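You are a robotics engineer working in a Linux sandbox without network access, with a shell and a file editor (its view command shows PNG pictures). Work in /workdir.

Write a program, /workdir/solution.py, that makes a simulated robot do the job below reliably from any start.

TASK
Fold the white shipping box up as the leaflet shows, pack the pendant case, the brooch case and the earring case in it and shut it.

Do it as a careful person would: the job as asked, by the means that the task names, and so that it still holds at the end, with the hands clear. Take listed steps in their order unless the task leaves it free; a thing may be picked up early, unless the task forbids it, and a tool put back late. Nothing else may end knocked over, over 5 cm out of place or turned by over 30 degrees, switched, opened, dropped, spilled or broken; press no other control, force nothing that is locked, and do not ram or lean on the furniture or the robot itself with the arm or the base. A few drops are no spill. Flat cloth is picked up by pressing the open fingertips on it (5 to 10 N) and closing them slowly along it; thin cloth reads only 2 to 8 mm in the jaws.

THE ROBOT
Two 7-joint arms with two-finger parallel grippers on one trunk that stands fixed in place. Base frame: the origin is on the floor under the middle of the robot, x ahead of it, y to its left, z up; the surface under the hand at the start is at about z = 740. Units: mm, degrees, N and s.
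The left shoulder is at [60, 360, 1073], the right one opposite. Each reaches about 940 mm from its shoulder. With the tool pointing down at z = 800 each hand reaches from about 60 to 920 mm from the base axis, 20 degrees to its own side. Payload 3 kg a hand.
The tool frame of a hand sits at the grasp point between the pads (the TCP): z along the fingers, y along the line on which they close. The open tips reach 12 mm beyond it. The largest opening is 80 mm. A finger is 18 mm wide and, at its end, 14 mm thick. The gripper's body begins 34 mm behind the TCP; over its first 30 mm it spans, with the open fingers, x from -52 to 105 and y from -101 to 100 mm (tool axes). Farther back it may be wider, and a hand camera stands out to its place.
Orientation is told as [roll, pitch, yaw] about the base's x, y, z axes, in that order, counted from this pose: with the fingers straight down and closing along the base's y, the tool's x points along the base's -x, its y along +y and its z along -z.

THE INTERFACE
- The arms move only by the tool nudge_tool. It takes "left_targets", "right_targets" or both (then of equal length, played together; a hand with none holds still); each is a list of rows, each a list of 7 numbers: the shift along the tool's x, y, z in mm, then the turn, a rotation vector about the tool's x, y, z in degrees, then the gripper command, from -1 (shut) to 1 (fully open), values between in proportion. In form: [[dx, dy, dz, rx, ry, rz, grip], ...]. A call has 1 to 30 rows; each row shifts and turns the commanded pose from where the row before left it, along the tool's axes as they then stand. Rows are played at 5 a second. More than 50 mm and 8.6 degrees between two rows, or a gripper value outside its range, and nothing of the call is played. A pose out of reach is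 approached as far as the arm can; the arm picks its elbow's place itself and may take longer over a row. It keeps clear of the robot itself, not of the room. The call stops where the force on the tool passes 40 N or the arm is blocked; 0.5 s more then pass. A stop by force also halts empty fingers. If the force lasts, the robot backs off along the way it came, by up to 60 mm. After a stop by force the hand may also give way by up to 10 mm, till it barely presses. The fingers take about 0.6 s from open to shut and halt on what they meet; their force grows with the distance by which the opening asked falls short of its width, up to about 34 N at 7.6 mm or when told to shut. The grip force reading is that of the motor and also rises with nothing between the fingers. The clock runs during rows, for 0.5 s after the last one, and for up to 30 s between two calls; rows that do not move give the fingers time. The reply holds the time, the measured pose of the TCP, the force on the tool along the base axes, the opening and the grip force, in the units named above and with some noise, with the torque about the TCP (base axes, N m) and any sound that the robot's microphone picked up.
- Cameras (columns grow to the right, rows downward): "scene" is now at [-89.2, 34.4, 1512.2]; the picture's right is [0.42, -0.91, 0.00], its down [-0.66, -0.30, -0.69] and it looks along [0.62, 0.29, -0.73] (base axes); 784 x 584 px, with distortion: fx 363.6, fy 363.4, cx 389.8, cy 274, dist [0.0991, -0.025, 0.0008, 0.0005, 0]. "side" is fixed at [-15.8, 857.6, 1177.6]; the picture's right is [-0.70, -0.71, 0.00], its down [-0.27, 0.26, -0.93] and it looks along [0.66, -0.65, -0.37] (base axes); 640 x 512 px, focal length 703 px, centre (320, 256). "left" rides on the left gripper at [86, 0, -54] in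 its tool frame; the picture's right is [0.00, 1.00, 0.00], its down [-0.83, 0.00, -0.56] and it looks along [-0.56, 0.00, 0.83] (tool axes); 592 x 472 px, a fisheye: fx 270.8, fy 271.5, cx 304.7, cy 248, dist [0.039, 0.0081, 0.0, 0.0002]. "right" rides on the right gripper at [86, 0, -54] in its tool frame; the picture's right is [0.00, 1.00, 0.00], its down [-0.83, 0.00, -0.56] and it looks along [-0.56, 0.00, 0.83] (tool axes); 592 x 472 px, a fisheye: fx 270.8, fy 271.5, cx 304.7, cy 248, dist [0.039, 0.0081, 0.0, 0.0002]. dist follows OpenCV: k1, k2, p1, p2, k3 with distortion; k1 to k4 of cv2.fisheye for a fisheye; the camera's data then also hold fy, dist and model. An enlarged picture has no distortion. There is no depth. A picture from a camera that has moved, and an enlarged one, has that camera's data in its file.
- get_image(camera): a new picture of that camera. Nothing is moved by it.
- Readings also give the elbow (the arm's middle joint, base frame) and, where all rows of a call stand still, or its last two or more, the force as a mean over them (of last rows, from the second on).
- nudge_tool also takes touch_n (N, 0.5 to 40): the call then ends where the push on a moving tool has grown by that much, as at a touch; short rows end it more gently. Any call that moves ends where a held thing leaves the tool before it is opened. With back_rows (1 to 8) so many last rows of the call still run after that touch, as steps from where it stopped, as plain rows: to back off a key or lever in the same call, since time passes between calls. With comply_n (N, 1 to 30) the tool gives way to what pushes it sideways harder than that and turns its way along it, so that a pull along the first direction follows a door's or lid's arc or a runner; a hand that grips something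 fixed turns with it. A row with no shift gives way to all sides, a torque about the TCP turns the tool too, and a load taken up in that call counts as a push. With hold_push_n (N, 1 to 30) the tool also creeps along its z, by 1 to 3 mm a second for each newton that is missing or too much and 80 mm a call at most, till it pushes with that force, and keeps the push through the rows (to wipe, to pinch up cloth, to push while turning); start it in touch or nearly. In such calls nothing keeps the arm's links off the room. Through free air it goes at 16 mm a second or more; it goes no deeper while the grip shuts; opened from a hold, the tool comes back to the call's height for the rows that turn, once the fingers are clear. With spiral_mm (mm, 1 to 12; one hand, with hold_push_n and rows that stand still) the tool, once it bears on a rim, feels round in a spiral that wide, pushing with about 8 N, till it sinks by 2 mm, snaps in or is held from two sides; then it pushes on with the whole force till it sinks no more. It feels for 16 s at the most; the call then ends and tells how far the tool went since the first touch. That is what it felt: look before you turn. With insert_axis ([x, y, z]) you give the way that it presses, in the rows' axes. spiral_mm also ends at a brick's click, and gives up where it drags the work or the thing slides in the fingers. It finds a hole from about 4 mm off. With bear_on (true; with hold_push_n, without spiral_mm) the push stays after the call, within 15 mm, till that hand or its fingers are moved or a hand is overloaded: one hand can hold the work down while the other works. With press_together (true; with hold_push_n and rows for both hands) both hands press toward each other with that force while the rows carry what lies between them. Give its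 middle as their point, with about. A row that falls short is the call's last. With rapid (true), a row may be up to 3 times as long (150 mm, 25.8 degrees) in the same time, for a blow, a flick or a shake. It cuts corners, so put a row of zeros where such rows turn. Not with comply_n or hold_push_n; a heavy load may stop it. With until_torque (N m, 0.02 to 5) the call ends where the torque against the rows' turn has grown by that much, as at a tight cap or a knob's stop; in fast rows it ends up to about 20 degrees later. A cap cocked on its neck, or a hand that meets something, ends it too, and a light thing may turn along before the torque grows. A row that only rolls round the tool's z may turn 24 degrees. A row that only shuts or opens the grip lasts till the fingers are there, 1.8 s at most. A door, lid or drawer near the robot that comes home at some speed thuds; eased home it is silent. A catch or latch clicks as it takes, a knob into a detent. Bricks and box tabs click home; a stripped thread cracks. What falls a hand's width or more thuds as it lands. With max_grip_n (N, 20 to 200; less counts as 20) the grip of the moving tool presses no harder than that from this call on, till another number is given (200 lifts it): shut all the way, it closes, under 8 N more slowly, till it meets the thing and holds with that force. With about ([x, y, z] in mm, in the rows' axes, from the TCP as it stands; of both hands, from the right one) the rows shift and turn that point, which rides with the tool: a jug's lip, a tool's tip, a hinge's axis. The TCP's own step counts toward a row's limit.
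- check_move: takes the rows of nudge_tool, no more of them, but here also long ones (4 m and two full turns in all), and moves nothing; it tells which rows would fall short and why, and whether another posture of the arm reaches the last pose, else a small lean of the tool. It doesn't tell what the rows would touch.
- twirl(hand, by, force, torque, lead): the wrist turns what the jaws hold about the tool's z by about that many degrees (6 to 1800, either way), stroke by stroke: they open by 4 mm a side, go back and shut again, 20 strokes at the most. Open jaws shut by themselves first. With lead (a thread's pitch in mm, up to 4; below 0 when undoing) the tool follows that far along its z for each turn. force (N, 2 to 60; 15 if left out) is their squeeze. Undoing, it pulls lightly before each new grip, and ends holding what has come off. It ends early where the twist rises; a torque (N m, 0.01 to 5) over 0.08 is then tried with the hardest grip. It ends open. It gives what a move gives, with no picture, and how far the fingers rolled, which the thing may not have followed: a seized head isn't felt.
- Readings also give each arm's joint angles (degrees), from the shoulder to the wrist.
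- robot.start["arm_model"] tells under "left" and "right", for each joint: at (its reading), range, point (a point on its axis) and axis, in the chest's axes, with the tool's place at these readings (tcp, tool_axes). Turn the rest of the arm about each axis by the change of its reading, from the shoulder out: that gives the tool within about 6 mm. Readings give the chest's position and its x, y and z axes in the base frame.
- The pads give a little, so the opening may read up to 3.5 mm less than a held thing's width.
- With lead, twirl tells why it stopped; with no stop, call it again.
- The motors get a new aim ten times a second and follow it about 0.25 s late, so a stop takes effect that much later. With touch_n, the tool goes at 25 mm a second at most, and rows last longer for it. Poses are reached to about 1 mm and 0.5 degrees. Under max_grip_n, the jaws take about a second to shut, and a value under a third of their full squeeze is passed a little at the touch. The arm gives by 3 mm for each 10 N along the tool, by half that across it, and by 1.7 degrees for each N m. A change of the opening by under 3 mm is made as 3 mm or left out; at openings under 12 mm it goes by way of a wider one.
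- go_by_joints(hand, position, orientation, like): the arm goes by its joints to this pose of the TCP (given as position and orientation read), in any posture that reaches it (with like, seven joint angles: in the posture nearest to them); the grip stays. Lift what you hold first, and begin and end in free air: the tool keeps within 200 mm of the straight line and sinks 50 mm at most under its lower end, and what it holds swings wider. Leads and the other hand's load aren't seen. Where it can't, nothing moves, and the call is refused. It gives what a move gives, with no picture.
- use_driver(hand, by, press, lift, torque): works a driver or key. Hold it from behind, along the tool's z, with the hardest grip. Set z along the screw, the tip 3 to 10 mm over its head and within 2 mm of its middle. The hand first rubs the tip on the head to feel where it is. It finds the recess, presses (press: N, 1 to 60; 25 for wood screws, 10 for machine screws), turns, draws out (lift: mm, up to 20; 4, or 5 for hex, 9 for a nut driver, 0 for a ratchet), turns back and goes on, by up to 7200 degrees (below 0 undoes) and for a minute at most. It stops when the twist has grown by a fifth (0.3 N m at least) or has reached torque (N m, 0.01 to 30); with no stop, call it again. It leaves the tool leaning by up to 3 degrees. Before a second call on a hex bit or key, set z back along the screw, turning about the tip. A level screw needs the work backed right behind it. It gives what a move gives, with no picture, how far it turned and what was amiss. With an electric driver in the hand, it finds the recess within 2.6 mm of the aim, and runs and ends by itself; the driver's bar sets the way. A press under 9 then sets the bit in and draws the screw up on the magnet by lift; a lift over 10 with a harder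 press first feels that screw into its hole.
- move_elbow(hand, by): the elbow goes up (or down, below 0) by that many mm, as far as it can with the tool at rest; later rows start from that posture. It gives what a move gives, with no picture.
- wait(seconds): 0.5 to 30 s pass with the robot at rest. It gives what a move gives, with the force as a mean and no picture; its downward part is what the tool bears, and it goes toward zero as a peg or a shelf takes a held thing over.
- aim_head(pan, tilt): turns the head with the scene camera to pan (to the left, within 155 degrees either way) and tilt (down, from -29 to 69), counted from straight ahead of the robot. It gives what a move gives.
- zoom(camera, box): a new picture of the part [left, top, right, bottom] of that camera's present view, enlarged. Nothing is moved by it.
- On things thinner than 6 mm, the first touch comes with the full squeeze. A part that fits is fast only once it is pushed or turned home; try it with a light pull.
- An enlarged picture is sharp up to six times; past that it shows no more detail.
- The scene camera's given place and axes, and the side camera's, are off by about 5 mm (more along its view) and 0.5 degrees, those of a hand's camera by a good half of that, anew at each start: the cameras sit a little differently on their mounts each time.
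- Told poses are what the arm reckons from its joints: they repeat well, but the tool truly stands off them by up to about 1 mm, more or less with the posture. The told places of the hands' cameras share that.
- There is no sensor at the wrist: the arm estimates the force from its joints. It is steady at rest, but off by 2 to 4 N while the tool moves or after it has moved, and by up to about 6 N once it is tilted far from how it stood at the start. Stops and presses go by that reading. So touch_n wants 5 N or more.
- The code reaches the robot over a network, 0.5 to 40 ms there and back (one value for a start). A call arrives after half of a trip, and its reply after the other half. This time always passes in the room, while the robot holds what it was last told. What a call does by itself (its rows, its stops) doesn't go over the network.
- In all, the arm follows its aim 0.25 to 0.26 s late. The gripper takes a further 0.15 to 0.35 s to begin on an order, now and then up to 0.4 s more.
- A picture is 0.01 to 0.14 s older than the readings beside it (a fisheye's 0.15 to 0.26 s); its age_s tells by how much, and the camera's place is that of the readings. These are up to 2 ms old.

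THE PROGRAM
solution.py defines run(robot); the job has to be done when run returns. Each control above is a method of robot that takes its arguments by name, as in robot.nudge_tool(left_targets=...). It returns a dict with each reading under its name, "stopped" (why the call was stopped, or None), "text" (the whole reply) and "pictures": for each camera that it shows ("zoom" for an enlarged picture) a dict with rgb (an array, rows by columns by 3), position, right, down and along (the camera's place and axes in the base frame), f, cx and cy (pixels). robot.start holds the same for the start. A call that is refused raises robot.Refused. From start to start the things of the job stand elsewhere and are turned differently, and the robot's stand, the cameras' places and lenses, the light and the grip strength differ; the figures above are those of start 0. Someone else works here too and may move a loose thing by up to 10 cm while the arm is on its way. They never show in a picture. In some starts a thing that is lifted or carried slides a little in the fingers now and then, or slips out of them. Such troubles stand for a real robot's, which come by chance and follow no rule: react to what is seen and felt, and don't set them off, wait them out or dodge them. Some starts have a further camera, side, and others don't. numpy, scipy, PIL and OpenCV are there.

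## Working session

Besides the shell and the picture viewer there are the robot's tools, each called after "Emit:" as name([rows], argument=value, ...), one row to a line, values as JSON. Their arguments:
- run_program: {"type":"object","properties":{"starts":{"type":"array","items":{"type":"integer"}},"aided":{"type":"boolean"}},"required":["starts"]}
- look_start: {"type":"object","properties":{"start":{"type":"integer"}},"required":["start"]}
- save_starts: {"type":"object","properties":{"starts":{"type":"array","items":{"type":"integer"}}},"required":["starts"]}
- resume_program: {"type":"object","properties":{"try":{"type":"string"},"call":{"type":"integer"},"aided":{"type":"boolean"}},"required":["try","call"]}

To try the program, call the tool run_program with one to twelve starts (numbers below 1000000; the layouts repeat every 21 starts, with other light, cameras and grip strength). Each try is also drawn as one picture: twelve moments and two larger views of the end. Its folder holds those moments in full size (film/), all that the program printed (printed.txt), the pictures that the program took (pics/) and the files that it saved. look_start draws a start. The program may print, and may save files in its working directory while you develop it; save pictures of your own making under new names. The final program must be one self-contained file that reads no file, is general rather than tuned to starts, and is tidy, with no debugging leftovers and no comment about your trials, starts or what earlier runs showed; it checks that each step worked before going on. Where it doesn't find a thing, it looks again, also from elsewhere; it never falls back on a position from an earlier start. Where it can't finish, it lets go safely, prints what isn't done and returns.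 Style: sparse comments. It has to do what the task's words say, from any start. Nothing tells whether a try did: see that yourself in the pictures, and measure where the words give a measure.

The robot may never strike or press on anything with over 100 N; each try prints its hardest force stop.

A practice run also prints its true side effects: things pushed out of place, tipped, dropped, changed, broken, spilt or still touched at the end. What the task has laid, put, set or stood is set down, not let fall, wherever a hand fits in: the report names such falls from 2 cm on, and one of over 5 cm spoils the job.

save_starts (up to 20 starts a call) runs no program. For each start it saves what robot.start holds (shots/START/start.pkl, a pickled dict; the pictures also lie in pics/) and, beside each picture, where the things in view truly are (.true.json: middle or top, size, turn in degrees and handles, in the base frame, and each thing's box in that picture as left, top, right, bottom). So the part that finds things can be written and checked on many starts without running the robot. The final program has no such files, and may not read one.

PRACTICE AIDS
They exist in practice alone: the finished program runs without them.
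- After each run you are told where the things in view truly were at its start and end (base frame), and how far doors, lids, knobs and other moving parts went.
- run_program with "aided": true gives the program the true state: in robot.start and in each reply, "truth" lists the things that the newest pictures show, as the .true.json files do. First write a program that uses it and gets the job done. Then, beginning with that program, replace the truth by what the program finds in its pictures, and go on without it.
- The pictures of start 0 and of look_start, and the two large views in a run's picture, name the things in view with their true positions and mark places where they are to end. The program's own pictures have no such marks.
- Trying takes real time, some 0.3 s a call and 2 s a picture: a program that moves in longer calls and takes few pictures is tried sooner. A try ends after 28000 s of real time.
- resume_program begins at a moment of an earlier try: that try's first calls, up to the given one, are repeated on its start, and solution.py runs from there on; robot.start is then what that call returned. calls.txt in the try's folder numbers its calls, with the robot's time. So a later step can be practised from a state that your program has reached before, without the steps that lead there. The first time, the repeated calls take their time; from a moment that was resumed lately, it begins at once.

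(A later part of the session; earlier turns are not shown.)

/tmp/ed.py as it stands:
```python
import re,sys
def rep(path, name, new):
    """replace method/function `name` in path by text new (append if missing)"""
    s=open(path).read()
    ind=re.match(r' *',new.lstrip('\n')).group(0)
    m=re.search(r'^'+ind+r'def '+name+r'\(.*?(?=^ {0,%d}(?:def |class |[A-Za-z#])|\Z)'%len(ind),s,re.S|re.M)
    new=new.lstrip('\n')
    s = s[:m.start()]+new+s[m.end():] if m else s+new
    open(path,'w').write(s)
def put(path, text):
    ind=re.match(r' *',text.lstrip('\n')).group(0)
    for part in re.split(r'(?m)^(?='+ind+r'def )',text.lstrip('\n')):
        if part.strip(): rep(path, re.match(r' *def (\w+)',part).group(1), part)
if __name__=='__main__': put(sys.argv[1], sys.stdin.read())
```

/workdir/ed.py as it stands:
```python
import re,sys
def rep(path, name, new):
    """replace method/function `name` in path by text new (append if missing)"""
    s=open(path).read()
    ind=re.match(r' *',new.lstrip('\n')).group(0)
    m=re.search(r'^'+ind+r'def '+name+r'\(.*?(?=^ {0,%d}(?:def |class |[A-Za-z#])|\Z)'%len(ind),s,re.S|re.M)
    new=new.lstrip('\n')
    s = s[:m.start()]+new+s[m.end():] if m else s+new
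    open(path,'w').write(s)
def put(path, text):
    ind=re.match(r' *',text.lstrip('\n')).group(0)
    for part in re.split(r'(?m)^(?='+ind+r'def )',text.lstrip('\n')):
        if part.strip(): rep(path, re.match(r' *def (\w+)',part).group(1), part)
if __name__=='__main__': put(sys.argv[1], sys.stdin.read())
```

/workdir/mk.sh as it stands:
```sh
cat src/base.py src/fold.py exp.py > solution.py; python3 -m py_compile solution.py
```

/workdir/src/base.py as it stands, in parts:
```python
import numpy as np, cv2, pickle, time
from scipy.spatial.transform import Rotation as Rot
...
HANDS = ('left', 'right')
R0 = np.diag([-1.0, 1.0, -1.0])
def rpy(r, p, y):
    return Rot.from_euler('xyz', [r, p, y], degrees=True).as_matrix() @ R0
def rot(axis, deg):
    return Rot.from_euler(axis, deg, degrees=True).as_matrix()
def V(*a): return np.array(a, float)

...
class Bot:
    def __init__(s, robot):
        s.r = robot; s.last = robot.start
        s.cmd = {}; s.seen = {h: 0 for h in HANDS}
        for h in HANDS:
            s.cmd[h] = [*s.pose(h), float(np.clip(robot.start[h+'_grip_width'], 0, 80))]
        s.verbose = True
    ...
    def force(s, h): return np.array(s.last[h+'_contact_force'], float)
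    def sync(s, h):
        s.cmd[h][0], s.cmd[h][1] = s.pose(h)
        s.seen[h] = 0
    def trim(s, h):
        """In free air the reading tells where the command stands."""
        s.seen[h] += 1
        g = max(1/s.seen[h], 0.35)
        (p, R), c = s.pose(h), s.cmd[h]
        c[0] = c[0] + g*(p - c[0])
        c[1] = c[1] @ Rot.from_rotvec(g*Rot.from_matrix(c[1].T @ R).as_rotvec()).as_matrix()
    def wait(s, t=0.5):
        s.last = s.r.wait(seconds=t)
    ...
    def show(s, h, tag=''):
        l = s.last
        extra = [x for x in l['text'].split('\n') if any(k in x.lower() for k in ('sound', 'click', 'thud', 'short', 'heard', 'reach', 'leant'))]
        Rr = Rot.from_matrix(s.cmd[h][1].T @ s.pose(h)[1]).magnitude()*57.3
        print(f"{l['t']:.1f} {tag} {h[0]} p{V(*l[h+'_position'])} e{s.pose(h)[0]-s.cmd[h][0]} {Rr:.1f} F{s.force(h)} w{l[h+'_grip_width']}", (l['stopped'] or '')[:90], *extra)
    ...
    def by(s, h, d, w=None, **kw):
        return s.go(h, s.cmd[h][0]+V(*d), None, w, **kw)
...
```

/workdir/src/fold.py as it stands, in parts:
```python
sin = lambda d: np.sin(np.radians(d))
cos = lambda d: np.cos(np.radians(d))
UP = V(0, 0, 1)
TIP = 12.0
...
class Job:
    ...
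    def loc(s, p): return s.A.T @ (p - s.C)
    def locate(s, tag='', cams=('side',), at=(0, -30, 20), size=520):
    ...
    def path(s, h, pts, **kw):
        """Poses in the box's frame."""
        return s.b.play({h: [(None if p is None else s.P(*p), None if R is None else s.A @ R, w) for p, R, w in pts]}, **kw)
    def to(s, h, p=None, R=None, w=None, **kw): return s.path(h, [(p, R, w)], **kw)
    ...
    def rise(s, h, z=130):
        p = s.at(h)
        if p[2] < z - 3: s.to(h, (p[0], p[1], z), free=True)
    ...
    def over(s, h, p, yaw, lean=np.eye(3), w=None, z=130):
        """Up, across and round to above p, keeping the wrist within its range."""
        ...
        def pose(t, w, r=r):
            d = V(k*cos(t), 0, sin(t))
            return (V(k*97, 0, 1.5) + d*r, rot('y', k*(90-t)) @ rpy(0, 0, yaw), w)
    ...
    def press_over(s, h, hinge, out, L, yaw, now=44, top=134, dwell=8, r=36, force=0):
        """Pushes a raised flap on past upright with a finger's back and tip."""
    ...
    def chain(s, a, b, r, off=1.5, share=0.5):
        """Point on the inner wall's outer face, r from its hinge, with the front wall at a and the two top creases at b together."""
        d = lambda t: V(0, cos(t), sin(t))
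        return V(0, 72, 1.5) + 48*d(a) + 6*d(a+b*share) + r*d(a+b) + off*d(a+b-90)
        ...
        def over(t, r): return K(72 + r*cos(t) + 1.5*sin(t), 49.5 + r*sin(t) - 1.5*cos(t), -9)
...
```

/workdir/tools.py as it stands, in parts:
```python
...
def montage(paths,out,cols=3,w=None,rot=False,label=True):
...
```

Emit:
resume_program(try="runs/036_start0", call=209, aided=true)

```text
start 0: the program ran to its end; ended at 409 s after 34 calls; force stops 0; side effects: order box back is still touched; picture: runs/037_start0/film.png
truly, at the start (base frame, mm): white shipping box middle [670.0, 120.0, 741.0], turned -180.0 degrees; pendant case middle [551.0, 537.0, 756.0], turned 163.0 degrees; white shipping box inside top [670.0, 118.0, 743.0], turned -180.0 degrees; brooch case middle [533.0, 454.0, 756.0], turned 168.0 degrees; earring case middle [516.0, 373.0, 756.0], turned 173.0 degrees; white shipping box right back ear middle [550.0, 25.0, 741.0], turned to 0.0 degrees (shut 90.0, open 0.0); white shipping box right lid wing middle [560.0, -69.0, 741.0], turned to 0.0 degrees (shut 90.0, open 0.0); order board middle [533.0, 454.0, 743.0], turned 168.0 degrees; white shipping box right side middle [549.0, 120.0, 741.0], turned to 0.0 degrees (shut 90.0, open 0.0); white shipping box back wall middle [670.0, 24.0, 741.0], turned to -0.0 degrees (shut 90.0, open 0.0); white shipping box lid middle [670.0, -66.0, 741.0], turned to 0.0 degrees (shut 90.0, open 0.0); white shipping box lid flap middle [670.0, -152.0, 741.0], turned to 0.0 degrees (shut 90.0, open 0.0); white shipping box right front ear middle [549.0, 217.0, 741.0], turned to -0.0 degrees (shut 90.0, open 0.0); white shipping box left lid wing middle [780.0, -69.0, 741.0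], turned to 0.0 degrees (shut 90.0, open 0.0); white shipping box left back ear middle [790.0, 25.0, 741.0], turned to 0.0 degrees (shut 90.0, open 0.0); white shipping box front wall middle [670.0, 216.0, 741.0], turned to -0.0 degrees (shut 90.0, open 0.0)
truly, at the end (base frame, mm): white shipping box middle [507.0, -8.0, 741.0], turned -176.0 degrees; pendant case middle [551.0, 537.0, 756.0], turned 163.0 degrees; white shipping box inside top [507.0, -9.0, 743.0], turned -176.0 degrees; brooch case middle [533.0, 454.0, 756.0], turned 168.0 degrees; earring case middle [516.0, 373.0, 756.0], turned 173.0 degrees; white shipping box back wall middle [515.0, -103.0, 741.0], turned to -0.0 degrees (shut 90.0, open 0.0); white shipping box inner wall middle [501.0, 72.0, 801.0], turned to 33.9 degrees (shut 90.0, open 0.0); white shipping box left back ear middle [582.0, -70.0, 765.0], turned to 90.6 degrees (shut 90.0, open 0.0); white shipping box right back ear middle [443.0, -84.0, 766.0], turned to 83.6 degrees (shut 90.0, open 0.0); white shipping box lid middle [522.0, -193.0, 742.0], turned to 0.1 degrees (shut 90.0, open 0.0); white shipping box wall top middle [500.0, 92.0, 783.0], turned to 55.7 degrees (shut 90.0, open 0.0); white shipping box front wall middle [501.0, 78.0, 761.0], turned to 52.4 degrees (shut 90.0, open 0.0); white shipping box left front ear middle [569.0, 67.0, 765.0], turned to 87.7 degrees (shut 90.0, open 0.0); white shipping box right front ear middle [435.0, 57.0, 766.0], turned to 87.2 degrees (shut 90.0, open 0.0); white shipping box left side middle [603.0, 0.0, 766.0], turned to 90.4 degrees (shut 90.0, open 0.0); white shipping box right side middle [411.0, -15.0, 766.0], turned to 89.7 degrees (shut 90.0, open 0.0)
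truly, parts that move: white shipping box right back ear turns from 90 (shut) to 0 (open) degrees: 0 at the start, 0 to 83.6 on the way, 83.6 at the end; white shipping box right lid wing turns from 90 (shut) to 0 (open) degrees: 0 at the start, 0 to 0.1 on the way, 0.1 at the end; white shipping box right side turns from 90 (shut) to 0 (open) degrees: 0 at the start, 0 to 90.1 on the way, 89.7 at the end; white shipping box back wall turns from 90 (shut) to 0 (open) degrees: -0 at the start, -0 to 0.4 on the way, -0 at the end; white shipping box lid turns from 90 (shut) to 0 (open) degrees: 0 at the start, 0 to 0.1 on the way, 0.1 at the end; white shipping box lid flap turns from 90 (shut) to 0 (open) degrees: 0 at the start, 0 to 0 on the way, 0 at the end; white shipping box right front ear turns from 90 (shut) to 0 (open) degrees: -0 at the start, -0 to 105 on the way, 87.2 at the end; white shipping box left lid wing turns from 90 (shut) to 0 (open) degrees: 0 at the start, 0 to 0.1 on the way, 0.1 at the end
   # start (508.0, -9.0, 741.0, 4.0, 0) fw=52 iw=6 lbe=91 lfe=84 ls=86 rbe=84 rfe=84 rs=85 wt=39
   elbow right [229.1, -359.0, 1351.9] [218.0, -331.0, 1358.1]
387.0 hold r p[ 515.9 -106.7  757.3] e[1.  0.1 9.4] 0.3 F[-6.4 -1.2 25.9] w79.8 
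393.2 wall l p[502.8  65.9 824.1] e[0.  0.2 0.7] 0.1 F[2.6 2.9 1.6] w44.0 
   # wall (507.0, -8.0, 742.0, 4.0, 0) fw=91 iw=8 lfe=93 rfe=94 wt=52
394.5 top l p[502.6  62.5 810.9] e[0.5 0.8 1.1] 0.3 F[2.4 4.6 1.6] w44.0 
   # top (507.0, -8.0, 741.0, 4.0, 0) iw=11 lfe=94 rfe=95 wt=62
395.9 top l p[502.4  59.8 800.1] e[0.1 0.6 2.6] 0.3 F[1.4 2.  6. ] w44.0 
   # top (507.0, -8.0, 741.0, 4.0, 0) iw=14 lfe=95 ls=87 rfe=97 rs=87 wt=72
397.5 b105 l p[503.   56.6 794.8] e[0.5 0.9 3.3] 0.7 F[-1.1  2.4  8.5] w40.9 
   #  (507.0, -8.0, 741.0, 4.0, 0) iw=16 ls=88 rs=88 wt=82
399.0 b120 l p[503.5  52.6 788.5] e[ 0.8 -0.7  2.5] 0.6 F[0.8 1.5 5.4] w34.9 
   #  (507.0, -8.0, 741.0, 4.0, 0) iw=14 lfe=92 ls=90 rfe=90 rs=90 wt=97
400.6 b135 l p[503.6  51.5 785.2] e[ 0.8 -0.1  5.3] 0.3 F[-0.8  3.6 10.5] w29.9 
   #  (507.0, -8.0, 741.0, 4.0, 0) iw=25 lfe=91 wt=98
401.9 b150 l p[503.8  53.3 779.4] e[1.1 0.5 5.1] 0.4 F[ 0.7  5.8 11.3] w24.2 
   #  (507.0, -8.0, 741.0, 4.0, 0) iw=46
403.1 b165 l p[503.9  55.3 777.8] e[ 1.4 -0.3  6.2] 0.6 F[ 1.8  0.8 11.9] w19.0 
   #  (507.0, -8.0, 741.0, 4.0, 0) iw=59 lfe=90 wt=97
404.4 b180 l p[503.7  56.2 777.6] e[ 1.5 -3.7  7.5] 0.9 F[ 1.  -3.6 14.9] w18.4 
   #  (507.0, -8.0, 741.0, 4.0, 0) fw=90 iw=61
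   # free (507.0, -8.0, 741.0, 4.0, 0) fw=52 iw=34 lfe=88 rfe=87 wt=56
```

```bash
cd /workdir && python3 ed.py src/fold.py <<'EOF'
    def roll_front(s, h='left'):
        bc = s.by_corner
        s.over(h, bc((0, 125, 0), 1, 47)[0], 0, w=47)
        s.path(h, [bc((0, 125, 78), 1, 47)], free=True, settle=2)
        pts = [bc(s.chain(a, b, 33, share=0.9), 1, 47) for a, b in ((52, 45), (65, 45), (78, 46), (88, 50), (90, 60))]
        pts += [bc(s.chain(90, b, 38, share=1), 1, 47, t) for b, t in ((66, 4), (74, 8), (82, 12))] + [bc((0, 29, 50), 0, 47, 15)]
        s.path(h, pts, step=5, tag='top'); s.locate('top', at=(0, 60, 30), size=260)
        def down(b, r=37):
            p = V(0, 65 + r*cos(b+90) + 1.5*cos(b), 48 + r*sin(b+90) + 1.5*sin(b))
            t = 15*np.clip((160-b)/60, 0, 1)
            return bc(p, 0, (75-p[1])/cos(t), t)
        for part in ((100, 110, 120), (130, 140, 150, 158)):
            s.path(h, [down(b) for b in part], step=2, settle=2, tag=f'b{part[-1]}')
            s.locate('', at=(0, 60, 30), size=260)
            if s.b.last['stopped']: return
        for v in (57, 63.5):
            s.path(h, [bc((0, v, 14.5), 0, 73.5-v)], step=0.8, settle=3, tag=f'v{v}')
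            s.locate('', at=(0, 60, 30), size=260)
        s.to(h, w=0, settle=5, tag='shut'); s.locate('', at=(0, 60, 30), size=260)
        s.to(h, w=30, settle=3); s.rise(h)
        s.locate('free', ('side', 'scene'), (0, 60, 30), 260)
EOF
sh mk.sh
```

```text
(no output)
```

Emit:
resume_program(try="runs/036_start0", call=209, aided=true)

```text
start 0: the program ran to its end; ended at 402 s after 17 calls; force stops 0; side effects: order box front is still touched; order box inner is still touched; order box back is still touched; picture: runs/038_start0/film.png
truly, at the start (base frame, mm): white shipping box middle [670.0, 120.0, 741.0], turned -180.0 degrees; pendant case middle [551.0, 537.0, 756.0], turned 163.0 degrees; white shipping box inside top [670.0, 118.0, 743.0], turned -180.0 degrees; brooch case middle [533.0, 454.0, 756.0], turned 168.0 degrees; earring case middle [516.0, 373.0, 756.0], turned 173.0 degrees; white shipping box right back ear middle [550.0, 25.0, 741.0], turned to 0.0 degrees (shut 90.0, open 0.0); white shipping box right lid wing middle [560.0, -69.0, 741.0], turned to 0.0 degrees (shut 90.0, open 0.0); order board middle [533.0, 454.0, 743.0], turned 168.0 degrees; white shipping box right side middle [549.0, 120.0, 741.0], turned to 0.0 degrees (shut 90.0, open 0.0); white shipping box back wall middle [670.0, 24.0, 741.0], turned to -0.0 degrees (shut 90.0, open 0.0); white shipping box lid middle [670.0, -66.0, 741.0], turned to 0.0 degrees (shut 90.0, open 0.0); white shipping box lid flap middle [670.0, -152.0, 741.0], turned to 0.0 degrees (shut 90.0, open 0.0); white shipping box right front ear middle [549.0, 217.0, 741.0], turned to -0.0 degrees (shut 90.0, open 0.0); white shipping box left lid wing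 middle [780.0, -69.0, 741.0], turned to 0.0 degrees (shut 90.0, open 0.0); white shipping box left back ear middle [790.0, 25.0, 741.0], turned to 0.0 degrees (shut 90.0, open 0.0); white shipping box front wall middle [670.0, 216.0, 741.0], turned to -0.0 degrees (shut 90.0, open 0.0)
truly, at the end (base frame, mm): white shipping box middle [507.0, -7.0, 742.0], turned -176.0 degrees; pendant case middle [551.0, 537.0, 756.0], turned 163.0 degrees; white shipping box inside top [507.0, -9.0, 743.0], turned -176.0 degrees; brooch case middle [533.0, 454.0, 756.0], turned 168.0 degrees; earring case middle [516.0, 373.0, 756.0], turned 173.0 degrees; white shipping box inner wall middle [503.0, 47.0, 767.0], turned to 56.3 degrees (shut 90.0, open 0.0); white shipping box front wall middle [501.0, 64.0, 766.0], turned to 89.8 degrees (shut 90.0, open 0.0); white shipping box back wall middle [514.0, -103.0, 741.0], turned to 0.0 degrees (shut 90.0, open 0.0); white shipping box wall top middle [502.0, 61.0, 789.0], turned to 97.4 degrees (shut 90.0, open 0.0); white shipping box left front ear middle [569.0, 66.0, 765.0], turned to 89.6 degrees (shut 90.0, open 0.0); white shipping box right front ear middle [435.0, 56.0, 766.0], turned to 89.6 degrees (shut 90.0, open 0.0); white shipping box left back ear middle [581.0, -70.0, 765.0], turned to 90.6 degrees (shut 90.0, open 0.0); white shipping box right back ear middle [443.0, -84.0, 765.0], turned to 83.6 degrees (shut 90.0, open 0.0); white shipping box lid middle [521.0, -193.0, 742.0], turned to 0.0 degrees (shut 90.0, open 0.0); white shipping box left side middle [603.0, 0.0, 766.0], turned to 90.3 degrees (shut 90.0, open 0.0); white shipping box right side middle [411.0, -15.0, 766.0], turned to 90.0 degrees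 (shut 90.0, open 0.0)
truly, parts that move: white shipping box right back ear turns from 90 (shut) to 0 (open) degrees: 0 at the start, 0 to 83.6 on the way, 83.6 at the end; white shipping box right lid wing turns from 90 (shut) to 0 (open) degrees: 0 at the start, 0 to 0.1 on the way, 0.1 at the end; white shipping box right side turns from 90 (shut) to 0 (open) degrees: 0 at the start, 0 to 90 on the way, 90 at the end; white shipping box back wall turns from 90 (shut) to 0 (open) degrees: -0 at the start, -0 to -0 on the way, 0 at the end; white shipping box lid turns from 90 (shut) to 0 (open) degrees: 0 at the start, 0 to 0.1 on the way, 0 at the end; white shipping box lid flap turns from 90 (shut) to 0 (open) degrees: 0 at the start, 0 to 0 on the way, 0 at the end; white shipping box right front ear turns from 90 (shut) to 0 (open) degrees: -0 at the start, -0 to 97.7 on the way, 89.6 at the end; white shipping box left lid wing turns from 90 (shut) to 0 (open) degrees: 0 at the start, 0 to 0.1 on the way, 0.1 at the end
   # start (508.0, -9.0, 741.0, 4.0, 0) fw=52 iw=6 lbe=91 lfe=84 ls=86 rbe=84 rfe=84 rs=85 wt=39
   elbow right [228.0, -357.9, 1353.0] [217.0, -331.8, 1357.9]
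387.0 hold r p[ 515.6 -106.8  757.5] e[ 0.7 -0.   9.5] 0.2 F[-7.6 -1.5 23.9] w79.8 
395.9 top l p[504.8  45.4 797.9] e[ 0.6 -0.3  1.8] 0.3 F[1.3 2.3 3.9] w47.2 
   # top (507.0, -8.0, 741.0, 4.0, 0) fw=91 iw=14 lfe=96 ls=87 rfe=98 rs=87 wt=76
398.9 b120 l p[503.8  46.9 781.2] e[ 0.7 -0.7  1.8] 0.5 F[0.7 0.2 5.8] w43.5 
   #  (507.0, -8.0, 741.0, 4.0, 0) fw=90 iw=19 lfe=91 ls=90 rfe=90 rs=90 wt=98
402.1 b158 l p[502.8  53.  769.1] e[0. 0. 0.] 0.0 F[-0.2  0.9 -0.6] w25.2 stopped in row 12 (left hand): the held thing left the tool; the commanded pose is now the
   #  (507.0, -7.0, 742.0, 4.0, 0) iw=56 lfe=90
```

```bash
cd /workdir && cat > exp.py <<'EOF'
def run(robot):
    j = s = Job(robot); b = j.b; h = 'left'; bc = j.by_corner
    j.C = V(504, -7, 740.6); j.locate('start')
    b.by('right', (0, 0, -8), step=2.5)
    for v in (50, 54, 58, 63.5):
        s.path(h, [bc((0, v, 14.5), 0, 73.5-v)], step=0.8, settle=3, tag=f'v{v}')
        s.locate('', at=(0, 60, 30), size=260)
    s.to(h, w=0, settle=5, tag='shut'); s.locate('', at=(0, 60, 30), size=260)
    print(b.last['text'])
    s.to(h, w=30, settle=3); s.rise(h)
    s.locate('free', ('side', 'scene'), (0, 60, 30), 260)
EOF
sh mk.sh; tail -1 runs/038*/calls.txt
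```

```text
226 402.1 s zoom
```

Emit:
resume_program(try="runs/038_start0", call=226, aided=true)

```text
start 0: the program ran to its end; ended at 418 s after 18 calls; force stops 0; side effects: order box back is still touched; picture: runs/039_start0/film.png
truly, at the start (base frame, mm): white shipping box middle [670.0, 120.0, 741.0], turned -180.0 degrees; pendant case middle [551.0, 537.0, 756.0], turned 163.0 degrees; white shipping box inside top [670.0, 118.0, 743.0], turned -180.0 degrees; brooch case middle [533.0, 454.0, 756.0], turned 168.0 degrees; earring case middle [516.0, 373.0, 756.0], turned 173.0 degrees; white shipping box right back ear middle [550.0, 25.0, 741.0], turned to 0.0 degrees (shut 90.0, open 0.0); white shipping box right lid wing middle [560.0, -69.0, 741.0], turned to 0.0 degrees (shut 90.0, open 0.0); order board middle [533.0, 454.0, 743.0], turned 168.0 degrees; white shipping box right side middle [549.0, 120.0, 741.0], turned to 0.0 degrees (shut 90.0, open 0.0); white shipping box back wall middle [670.0, 24.0, 741.0], turned to -0.0 degrees (shut 90.0, open 0.0); white shipping box lid middle [670.0, -66.0, 741.0], turned to 0.0 degrees (shut 90.0, open 0.0); white shipping box lid flap middle [670.0, -152.0, 741.0], turned to 0.0 degrees (shut 90.0, open 0.0); white shipping box right front ear middle [549.0, 217.0, 741.0], turned to -0.0 degrees (shut 90.0, open 0.0); white shipping box left lid wing middle [780.0, -69.0, 741.0], turned to 0.0 degrees (shut 90.0, open 0.0); white shipping box left back ear middle [790.0, 25.0, 741.0], turned to 0.0 degrees (shut 90.0, open 0.0); white shipping box front wall middle [670.0, 216.0, 741.0], turned to -0.0 degrees (shut 90.0, open 0.0)
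truly, at the end (base frame, mm): white shipping box middle [507.0, 1.0, 742.0], turned -176.0 degrees; pendant case middle [551.0, 537.0, 756.0], turned 163.0 degrees; white shipping box inside top [507.0, 0.0, 743.0], turned -176.0 degrees; brooch case middle [533.0, 454.0, 756.0], turned 168.0 degrees; earring case middle [516.0, 373.0, 756.0], turned 173.0 degrees; white shipping box back wall middle [513.0, -94.0, 742.0], turned to -0.0 degrees (shut 90.0, open 0.0); white shipping box inner wall middle [502.0, 78.0, 795.0], turned to 48.2 degrees (shut 90.0, open 0.0); white shipping box lid middle [519.0, -184.0, 742.0], turned to 0.1 degrees (shut 90.0, open 0.0); white shipping box left back ear middle [581.0, -62.0, 765.0], turned to 90.4 degrees (shut 90.0, open 0.0); white shipping box right back ear middle [442.0, -74.0, 766.0], turned to 83.4 degrees (shut 90.0, open 0.0); white shipping box wall top middle [500.0, 101.0, 783.0], turned to 56.5 degrees (shut 90.0, open 0.0); white shipping box front wall middle [501.0, 88.0, 761.0], turned to 52.5 degrees (shut 90.0, open 0.0); white shipping box right front ear middle [435.0, 66.0, 766.0], turned to 87.1 degrees (shut 90.0, open 0.0); white shipping box left front ear middle [569.0, 75.0, 765.0], turned to 87.7 degrees (shut 90.0, open 0.0); white shipping box left lid wing middle [629.0, -180.0, 742.0], turned to 0.1 degrees (shut 90.0, open 0.0); white shipping box right lid wing middle [410.0, -195.0, 742.0], turned to 0.1 degrees (shut 90.0, open 0.0)
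truly, parts that move: white shipping box right back ear turns from 90 (shut) to 0 (open) degrees: 0 at the start, 0 to 83.6 on the way, 83.4 at the end; white shipping box right lid wing turns from 90 (shut) to 0 (open) degrees: 0 at the start, 0 to 0.1 on the way, 0.1 at the end; white shipping box right side turns from 90 (shut) to 0 (open) degrees: 0 at the start, 0 to 90 on the way, 89.9 at the end; white shipping box back wall turns from 90 (shut) to 0 (open) degrees: -0 at the start, -0 to 0.1 on the way, -0 at the end; white shipping box lid turns from 90 (shut) to 0 (open) degrees: 0 at the start, 0 to 0.1 on the way, 0.1 at the end; white shipping box lid flap turns from 90 (shut) to 0 (open) degrees: 0 at the start, 0 to 0 on the way, 0 at the end; white shipping box right front ear turns from 90 (shut) to 0 (open) degrees: -0 at the start, -0 to 97.7 on the way, 87.1 at the end; white shipping box left lid wing turns from 90 (shut) to 0 (open) degrees: 0 at the start, 0 to 0.1 on the way, 0.1 at the end
   # start (507.0, -7.0, 741.0, 4.0, 0) fw=90 iw=56 lbe=91 lfe=90 ls=90 rbe=84 rfe=90 rs=90 wt=97
405.2 v50 l p[503.1  53.9 769.1] e[0. 0. 0.] 0.0 F[ 0.7 -1.   0.2] w23.9 stopped in row 5 (left hand): the held thing left the tool; the commanded pose is now the 
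   #  (507.0, -7.0, 742.0, 4.0, 0) iw=59
407.6 v54 l p[503.   55.5 768.8] e[ 0.5 -1.1  1.7] 0.4 F[ 0.1 -2.4  4.9] w22.2 
   #  (507.0, -7.0, 741.0, 4.0, 0) iw=62 wt=96
409.4 v58 l p[503.5  57.4 769.1] e[ 1.1 -1.2  2. ] 0.9 F[ 1.2 -2.2  4.5] w20.4 
   #  (507.0, -6.0, 742.0, 4.0, 0) iw=70 wt=91
411.8 v63.5 l p[503.6  60.3 769.1] e[ 1.4 -2.1  2. ] 1.1 F[ 3.5 -3.1  4.1] w17.9 
   #  (507.0, -4.0, 741.0, 4.0, 0) iw=83 wt=82
413.6 shut l p[503.5  60.4 769.1] e[ 1.3 -2.   2. ] 1.1 F[ 3.4 -2.8  4.1] w17.7 
   #  (507.0, -4.0, 741.0, 4.0, 0) iw=84 wt=81
t: 413.6
left_position: [503.5, 60.4, 769.1]
left_orientation: [-1.1, -0.1, 3.9]
left_contact_force: [3.4, -2.8, 4.1]
left_mean force: [3.46, -2.96, 4.12]
left_wrist_torque: [-0.5, 0.38, 0.04]
left_grip_width: 17.7
left_grip_force: 24.8
left_joint angles: [41.8, 30.5, -6.6, 128.6, 11.7, 20.6, 29.2]
left_elbow: [239.1, 213.2, 1304.0]
right_position: [515.8, -106.8, 757.9]
right_orientation: [0.0, -20.1, 94.0]
right_contact_force: [0.4, 1.6, 2.2]
right_mean force: [0.35, 1.69, 2.21]
right_wrist_torque: [-0.1, 0.08, -0.1]
right_grip_width: 80.0
right_grip_force: 0.0
right_joint angles: [-1.6, 34.5, 27.8, 133.5, 23.1, 9.8, -95.6]
right_elbow: [300.2, -328.1, 1292.0]
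left joints allow a turn about the tool's z of: [290.0, -80.0]
chest position: [-0.2, -0.0, 1073.0]
chest axes: [[1.0, 0.0, 0.0001], [0.0, 1.0, 0.0], [-0.0001, 0.0, 1.0]]
head pan, tilt: [0.1, 50.0]
   # free (507.0, 1.0, 742.0, 4.0, 0) fw=52 iw=48 lfe=88 rfe=87 wt=56
```

```bash
cd /workdir && python3 ed.py src/base.py <<'EOF'
    def play(s, paths, step=30, ang=6, settle=0, tag='', free=False, tries=6, **kw):
        """paths: hand -> list of (p, R, w), equally long; None keeps a value."""
        rows = {h: [] for h in paths}; poses = {h: [] for h in paths}
        cur = {h: list(s.cmd[h]) for h in paths}
        for h in paths: s.press.pop(h, None)
        for k in range(len(next(iter(paths.values())))):
            tgt = {h: [cur[h][i] if v is None else v for i, v in enumerate(paths[h][k])] for h in paths}
            rv = {h: Rot.from_matrix(cur[h][1].T @ tgt[h][1]).as_rotvec(degrees=True) for h in paths}
            n = int(max(1, *[np.ceil(max(np.linalg.norm(tgt[h][0]-cur[h][0])/step, np.linalg.norm(rv[h])/ang) - 1e-6) for h in paths]))
            for h in paths:
                p, R, w = p0, Ra, w0 = cur[h]
                for i in range(1, n+1):
                    aim = Ra @ Rot.from_rotvec(rv[h]*i/n, degrees=True).as_matrix()
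                    dp = np.round(R.T @ (p0 + (tgt[h][0]-p0)*i/n - p), 1)
                    dr = np.round(Rot.from_matrix(R.T @ aim).as_rotvec(degrees=True), 1)
                    p, R, w = p + R @ dp, R @ Rot.from_rotvec(dr, degrees=True).as_matrix(), w0 + (tgt[h][2]-w0)*i/n
                    rows[h].append([float(x) for x in (*dp, *dr, np.clip(w/40-1, -1, 1))])
                    poses[h].append([p, R, w])
                cur[h] = [p, R, w]
        for h in paths:
            rows[h] += [[0.0]*6 + [rows[h][-1][6]]]*settle; poses[h] += [poses[h][-1]]*settle
        N = len(rows[h])
        for i in range(0, N, 30):
            s.last = s.r.nudge_tool(**{h+'_targets': rows[h][i:i+30] for h in paths}, **kw)
            for h in paths: s.cmd[h] = list(poses[h][min(i+30, N)-1])
            if kw.get('hold_push_n'):
                for h in paths: s.sync(h)
            if s.last['stopped']: break
        why = s.last['stopped']
        if free and not why:
            for h in paths: s.trim(h)
        if s.verbose and (tag or why or 'reach' in s.last['text']):
            for h in paths: s.show(h, tag)
        if why:
            for h in HANDS: s.sync(h)
            row = re.search(r'row (\d+)', why)
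            k = min(i + (int(row.group(1)) if row else 1), N) - 1
            for h in paths: s.cmd[h][2] = poses[h][k][2]
            for h, c in list(s.press.items()):
                del s.press[h]
                if s.play({h: [c]}, step=2.5): s.press[h] = c
            if 'left the tool' in why and tries:
                return s.play({h: poses[h][k:] for h in paths}, step*1.5, ang*1.05 if ang < 8 else ang, 0, tag, free, tries-1, **kw)
        return not why
EOF
sed -i 's/^import numpy as np, cv2, pickle, time/import numpy as np, cv2, pickle, time, re/; s/s.cmd = {}; s.seen/s.cmd = {}; s.press = {}; s.seen/' src/base.py
python3 ed.py src/fold.py <<'EOF'
    def hold(s, h, u, v, yaw, lean=np.eye(3), w=80, push=20):
        s.over(h, (u, v), yaw, lean, w)
        R = lean @ rpy(0, 0, yaw)
        low = max(-(R @ V(x, y, TIP))[2] for x in (-8, 8) for y in (-w/2-15, w/2+15))
        s.to(h, (u, v, 3+low+6), settle=1, free=True)
        s.to(h, (u, v, 3+low-push/2.7), step=2.5, settle=1, tag='hold')
        s.b.press[h] = list(s.b.cmd[h])
    def roll_front(s, h='left'):
        bc = s.by_corner
        s.over(h, bc((0, 125, 0), 1, 47)[0], 0, w=47)
        s.path(h, [bc((0, 125, 78), 1, 47)], free=True, settle=2)
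        pts = [bc(s.chain(a, b, 33, share=0.9), 1, 47) for a, b in ((52, 45), (65, 45), (78, 46), (88, 50), (90, 60))]
        pts += [bc(s.chain(90, b, 38, share=1), 1, 47, t) for b, t in ((66, 4), (74, 8), (82, 12))] + [bc((0, 29, 50), 0, 47, 15)]
        s.path(h, pts, step=5, tag='top'); s.locate('top', at=(0, 60, 30), size=260)
        def down(b, r=38):
            p = V(0, 65 + r*cos(b+90) + 1.5*cos(b), 48 + r*sin(b+90) + 1.5*sin(b))
            t = 15 - 23*np.clip((b-105)/50, 0, 1)
            return bc(p, 0, (75-p[1])/cos(t), t)
        s.path(h, [down(b) for b in (100, 110, 120, 130, 140, 150, 156)], step=2.5, settle=2, tag='down')
        s.locate('', at=(0, 60, 30), size=260)
        def squeeze(v, t): return (V(0, v, 13) - rot('x', -t) @ V(0, 0, -TIP), rot('x', -t) @ R0, 0)
        s.to(h, w=0, settle=3, tag='shut'); s.locate('', at=(0, 60, 30), size=260)
        for v, t in ((64, 0), (66, 7), (67, 14), (68, 0)):
            s.path(h, [squeeze(v, t)], ang=2, settle=2, tag=f't{t}')
            s.locate('', at=(0, 60, 30), size=260)
        s.to(h, w=30, settle=3); s.rise(h)
        s.locate('free', ('side', 'scene'), (0, 60, 30), 260)
EOF
cat > exp.py <<'EOF'
def run(robot):
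    j = Job(robot); b = j.b
    j.C = V(504, -7, 740.6); j.locate('start')
    j.over('left', (0, 170), 0, w=44)
    j.hold('right', 0, -98, 90, rot('x', 20), push=26)
    j.roll_front()
EOF
sh mk.sh
```

```text
(no output)
```

Emit:
resume_program(try="runs/036_start0", call=209, aided=true)

```text
start 0: the program ran to its end; ended at 416 s after 32 calls; force stops 0; side effects: order box back is still touched; picture: runs/040_start0/film.png
truly, at the start (base frame, mm): white shipping box middle [670.0, 120.0, 741.0], turned -180.0 degrees; pendant case middle [551.0, 537.0, 756.0], turned 163.0 degrees; white shipping box inside top [670.0, 118.0, 743.0], turned -180.0 degrees; brooch case middle [533.0, 454.0, 756.0], turned 168.0 degrees; earring case middle [516.0, 373.0, 756.0], turned 173.0 degrees; white shipping box right back ear middle [550.0, 25.0, 741.0], turned to 0.0 degrees (shut 90.0, open 0.0); white shipping box right lid wing middle [560.0, -69.0, 741.0], turned to 0.0 degrees (shut 90.0, open 0.0); order board middle [533.0, 454.0, 743.0], turned 168.0 degrees; white shipping box right side middle [549.0, 120.0, 741.0], turned to 0.0 degrees (shut 90.0, open 0.0); white shipping box back wall middle [670.0, 24.0, 741.0], turned to -0.0 degrees (shut 90.0, open 0.0); white shipping box lid middle [670.0, -66.0, 741.0], turned to 0.0 degrees (shut 90.0, open 0.0); white shipping box lid flap middle [670.0, -152.0, 741.0], turned to 0.0 degrees (shut 90.0, open 0.0); white shipping box right front ear middle [549.0, 217.0, 741.0], turned to -0.0 degrees (shut 90.0, open 0.0); white shipping box left lid wing middle [780.0, -69.0, 741.0], turned to 0.0 degrees (shut 90.0, open 0.0); white shipping box left back ear middle [790.0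, 25.0, 741.0], turned to 0.0 degrees (shut 90.0, open 0.0); white shipping box front wall middle [670.0, 216.0, 741.0], turned to -0.0 degrees (shut 90.0, open 0.0)
truly, at the end (base frame, mm): white shipping box middle [509.0, -7.0, 741.0], turned -176.0 degrees; pendant case middle [551.0, 537.0, 756.0], turned 163.0 degrees; white shipping box inside top [509.0, -8.0, 743.0], turned -176.0 degrees; brooch case middle [533.0, 454.0, 756.0], turned 168.0 degrees; earring case middle [516.0, 373.0, 756.0], turned 173.0 degrees; white shipping box back wall middle [516.0, -102.0, 741.0], turned to -0.0 degrees (shut 90.0, open 0.0); white shipping box right back ear middle [444.0, -83.0, 765.0], turned to 83.6 degrees (shut 90.0, open 0.0); white shipping box left back ear middle [583.0, -69.0, 765.0], turned to 90.6 degrees (shut 90.0, open 0.0); white shipping box wall top middle [503.0, 62.0, 790.0], turned to 80.8 degrees (shut 90.0, open 0.0); white shipping box lid middle [522.0, -193.0, 742.0], turned to 0.1 degrees (shut 90.0, open 0.0); white shipping box inner wall middle [504.0, 58.0, 767.0], turned to 98.3 degrees (shut 90.0, open 0.0); white shipping box front wall middle [503.0, 65.0, 766.0], turned to 89.5 degrees (shut 90.0, open 0.0); white shipping box left front ear middle [570.0, 66.0, 765.0], turned to 89.6 degrees (shut 90.0, open 0.0); white shipping box right front ear middle [436.0, 56.0, 765.0], turned to 89.6 degrees (shut 90.0, open 0.0); white shipping box left side middle [605.0, 0.0, 766.0], turned to 90.2 degrees (shut 90.0, open 0.0); white shipping box right side middle [412.0, -14.0, 766.0], turned to 90.1 degrees (shut 90.0, open 0.0)
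truly, parts that move: white shipping box right back ear turns from 90 (shut) to 0 (open) degrees: 0 at the start, 0 to 83.6 on the way, 83.6 at the end; white shipping box right lid wing turns from 90 (shut) to 0 (open) degrees: 0 at the start, 0 to 0.1 on the way, 0.1 at the end; white shipping box right side turns from 90 (shut) to 0 (open) degrees: 0 at the start, 0 to 90.3 on the way, 90.1 at the end; white shipping box back wall turns from 90 (shut) to 0 (open) degrees: -0 at the start, -0 to -0 on the way, -0 at the end; white shipping box lid turns from 90 (shut) to 0 (open) degrees: 0 at the start, 0 to 0.1 on the way, 0.1 at the end; white shipping box lid flap turns from 90 (shut) to 0 (open) degrees: 0 at the start, 0 to 0 on the way, 0 at the end; white shipping box right front ear turns from 90 (shut) to 0 (open) degrees: -0 at the start, -0 to 98 on the way, 89.6 at the end; white shipping box left lid wing turns from 90 (shut) to 0 (open) degrees: 0 at the start, 0 to 0.1 on the way, 0.1 at the end
   # start (508.0, -9.0, 741.0, 4.0, 0) fw=52 iw=6 lbe=91 lfe=84 ls=86 rbe=84 rfe=84 rs=85 wt=39
   elbow right [228.1, -357.9, 1353.0] [217.0, -330.9, 1358.2]
387.0 hold r p[ 515.4 -106.6  757.5] e[0.6 0.2 9.6] 0.2 F[-8.7 -1.9 26.6] w79.8 
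395.9 top l p[504.4  46.2 797.5] e[0.2 0.5 1.3] 0.5 F[2.5 2.8 4. ] w47.1 
   # top (507.0, -8.0, 741.0, 4.0, 0) fw=91 iw=14 lfe=97 ls=87 rfe=98 rs=87 wt=76
400.2 down l p[504.5  52.9 772.7] e[1.6 1.2 4.4] 1.3 F[2.7 0.4 1.2] w27.9 stopped in row 18 (left hand): the held thing left the tool; the commanded pose is now the
402.6 down l p[503.   52.9 770.5] e[0.1 1.2 2.3] 0.5 F[6.  3.8 8.1] w28.3 
   #  (508.0, -6.0, 741.0, 4.0, 0) iw=56 lfe=90 ls=90 rfe=90 rs=90 wt=98
404.4 shut l p[502.6  56.2 770.6] e[-0.3  4.5  2.4] 0.5 F[-0.6  9.7 10.2] w20.9 
   #  (508.0, -6.0, 741.0, 4.0, 0) iw=84 lfe=92 rfe=92 wt=80
406.1 t0 l p[502.5  60.8 770.5] e[-1.   3.   4.9] 0.5 F[-6.   8.3 14.8] w9.2 
   #  (509.0, -7.0, 741.0, 4.0, 0) iw=109 lfe=90 rfe=90 wt=71
407.9 t7 l p[502.5  61.  770.2] e[-1.8  0.7  4.7] 1.6 F[-5.1  2.1 13.6] w10.2 
   #  (509.0, -7.0, 741.0, 4.0, 0) 
409.6 t14 l p[502.4  61.5 769.8] e[-1.7 -1.3  4.6] 1.7 F[-1.7 -2.2 12.8] w12.5 
   #  (509.0, -7.0, 741.0, 4.0, 0) iw=111 wt=69
412.2 t0 l p[502.7  60.8 768.6] e[-1.5 -0.   3. ] 0.3 F[-0.6  2.1  8.2] w9.3  heard: click, click
   #  (509.0, -7.0, 741.0, 4.0, 0) iw=100 wt=81
   # free (509.0, -7.0, 741.0, 4.0, 0) fw=90 iw=98
```

```bash
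cd /workdir
tail -1 runs/040*/calls.txt; python3 -c "
from tools import *
import glob
f=sorted(glob.glob('runs/003_start0/pics/*zoom.png'))
montage(f,'v/a.png',4,400)
"
```

```text
241 415.9 s zoom
```

View /workdir/v/a.png

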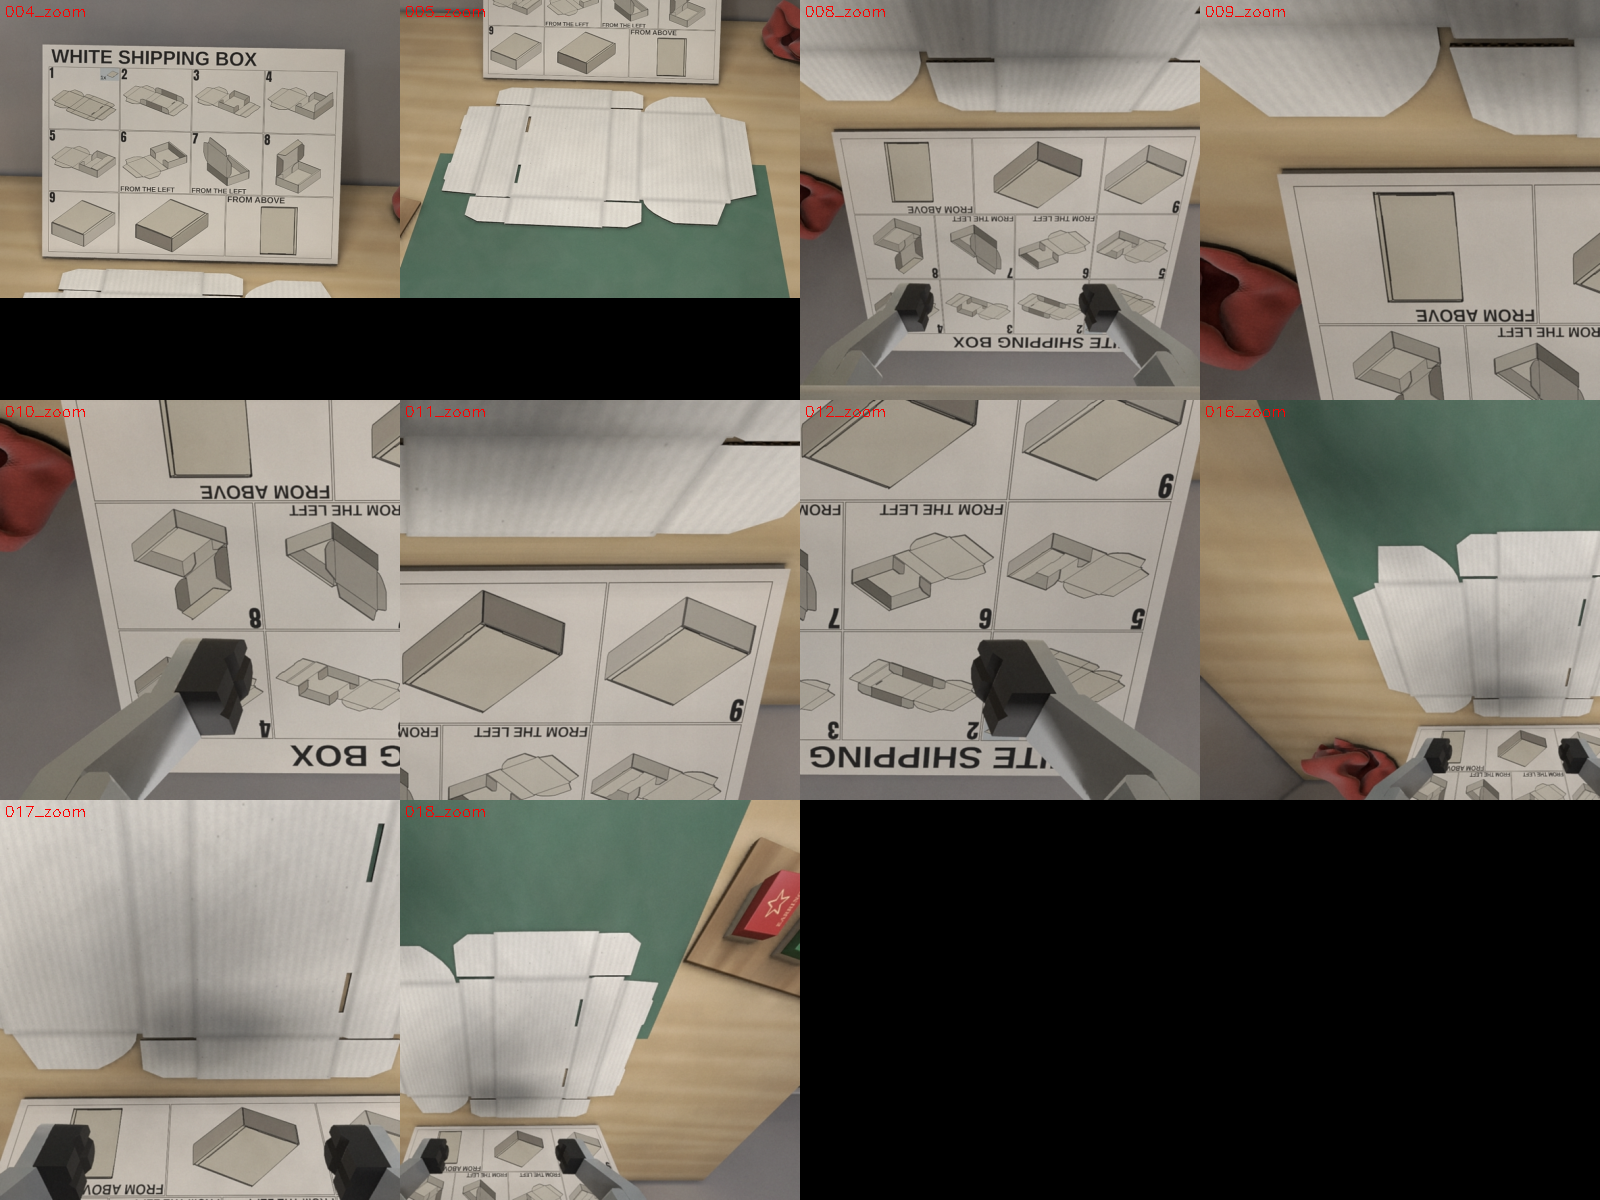

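```bash
cd /workdir && python3 ed.py src/fold.py <<'EOF'
    def start_flap(s, h, hinge, out, L, yaw, top=48):
        """Starts a flat flap by the friction of a fingertip on its edge; gives the hinge as felt."""
        hinge, out = V(*hinge), V(*out)
        def tcp(r, z): return (hinge + out*(r+13.5) + UP*(z+TIP), None, None)
        s.over(h, tcp(L+8, 0)[0], yaw, w=0)
        s.path(h, [tcp(L+5, 7)], settle=1, free=True)
        s.path(h, [tcp(L+5, 0.2)], step=1.5)
        for r in np.arange(L-1, L-9, -2):
            s.path(h, [tcp(r, 0.2)], step=1.5, settle=1)
            felt = (s.loc(s.b.pose(h)[0]) - hinge) @ out - 13.5
            if felt - r > 1.6: break
        print('   felt', round(felt - L, 1), round(felt - r, 1), s.b.force(h))
        hinge = hinge + out*(felt - L)
        s.path(h, [tcp((L-3.6)*cos(t), 0.2 + (L-2)*sin(t)) for t in np.arange(0, top+1, 4)], step=5, settle=2, tag='one')
        s.locate('one')
        s.b.wait(2)
        s.path(h, [tcp(L+5, L*sin(top)), tcp(L+5, 3)], step=8, free=True)
        s.locate('rest')
        return hinge
    def crease(s, h, hinge, out, L, yaw, top, dwell=8):
        hinge = s.start_flap(h, hinge, out, L, yaw); out = V(*out)
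        def tcp(r, z): return (hinge + out*(r+13.5) + UP*(z+TIP), None, None)
        r = L - 8
        def tip(t): return tcp(r*cos(t) + 1.5*sin(t), 1.5 + r*sin(t) - 1.5*cos(t))
        pts = [tcp(L+2, 2)] + [tcp(L*cos(t) + 1.5*sin(t) - 2.5*np.clip((70-t)/30, 0, 1), min(r+1.5, max(2, L*sin(t)-9))) for t in np.arange(20, 91, 5)]
        s.path(h, pts, step=5, tag='up'); s.locate('up')
        if top <= 90: return hinge
        s.path(h, [tip(t) for t in np.linspace(90, top, 12)[1:]], step=5, settle=1, tag='over')
        s.locate('over')
        s.b.wait(dwell)
        s.path(h, [tip(t) for t in np.linspace(top, 100, 6)[1:]] + [tcp(12, r+4)], step=8)
        s.rise(h)
        s.locate('free')
EOF
cat > exp.py <<'EOF'
def run(robot):
    j = Job(robot); b = j.b
    j.C = V(504, -7, 740.6); j.locate('start')
    j.over('right', (0, -304), 0, w=0)
    j.hold('left', 0, -142, 90, rot('x', -42), push=28)
    j.locate('held')
    for k in (-1, 1):
        j.crease('right', (k*92, -205, 0), (k, 0, 0), 39, 90, 146)
        j.over('right', (k*100, -260), 90)
    hinge = j.crease('right', (0, -253, 0), (0, -1, 0), 38, 0, 90)
    j.path('right', [((0, -310, 45), None, None)]); j.rise('right')
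    j.hold('left', 0, 68.5, 90, rot('x', -42), push=20-48*2.7)
    j.press_over('right', hinge, (0, -1, 0), 38, 0, r=30, top=178)
EOF
sed -i 's/def locate(s, tag=.., cams=(.side.,), at=(0, -30, 20), size=520)/def locate(s, tag="", cams=("side",), at=(0, -70, 20), size=600)/' src/fold.py
python3 ed.py src/fold.py <<'EOF'
    def hold(s, h, u, v, yaw, lean=np.eye(3), w=80, push=20, top=3):
        s.over(h, (u, v), yaw, lean, w)
        R = lean @ rpy(0, 0, yaw)
        low = max(-(R @ V(x, y, TIP))[2] for x in (-8, 8) for y in (-w/2-15, w/2+15))
        s.to(h, (u, v, top+low+6), settle=1, free=True)
        s.to(h, (u, v, top+low-push/2.7), step=2.5, settle=1, tag='hold')
        s.b.press[h] = list(s.b.cmd[h])
EOF
sed -i "s/push=20-48\*2.7)/push=20, top=51)/; s/j.hold('left', 0, 68.5,/j.hold('left', 0, 71,/" exp.py; sh mk.sh
```

```text
(no output)
```

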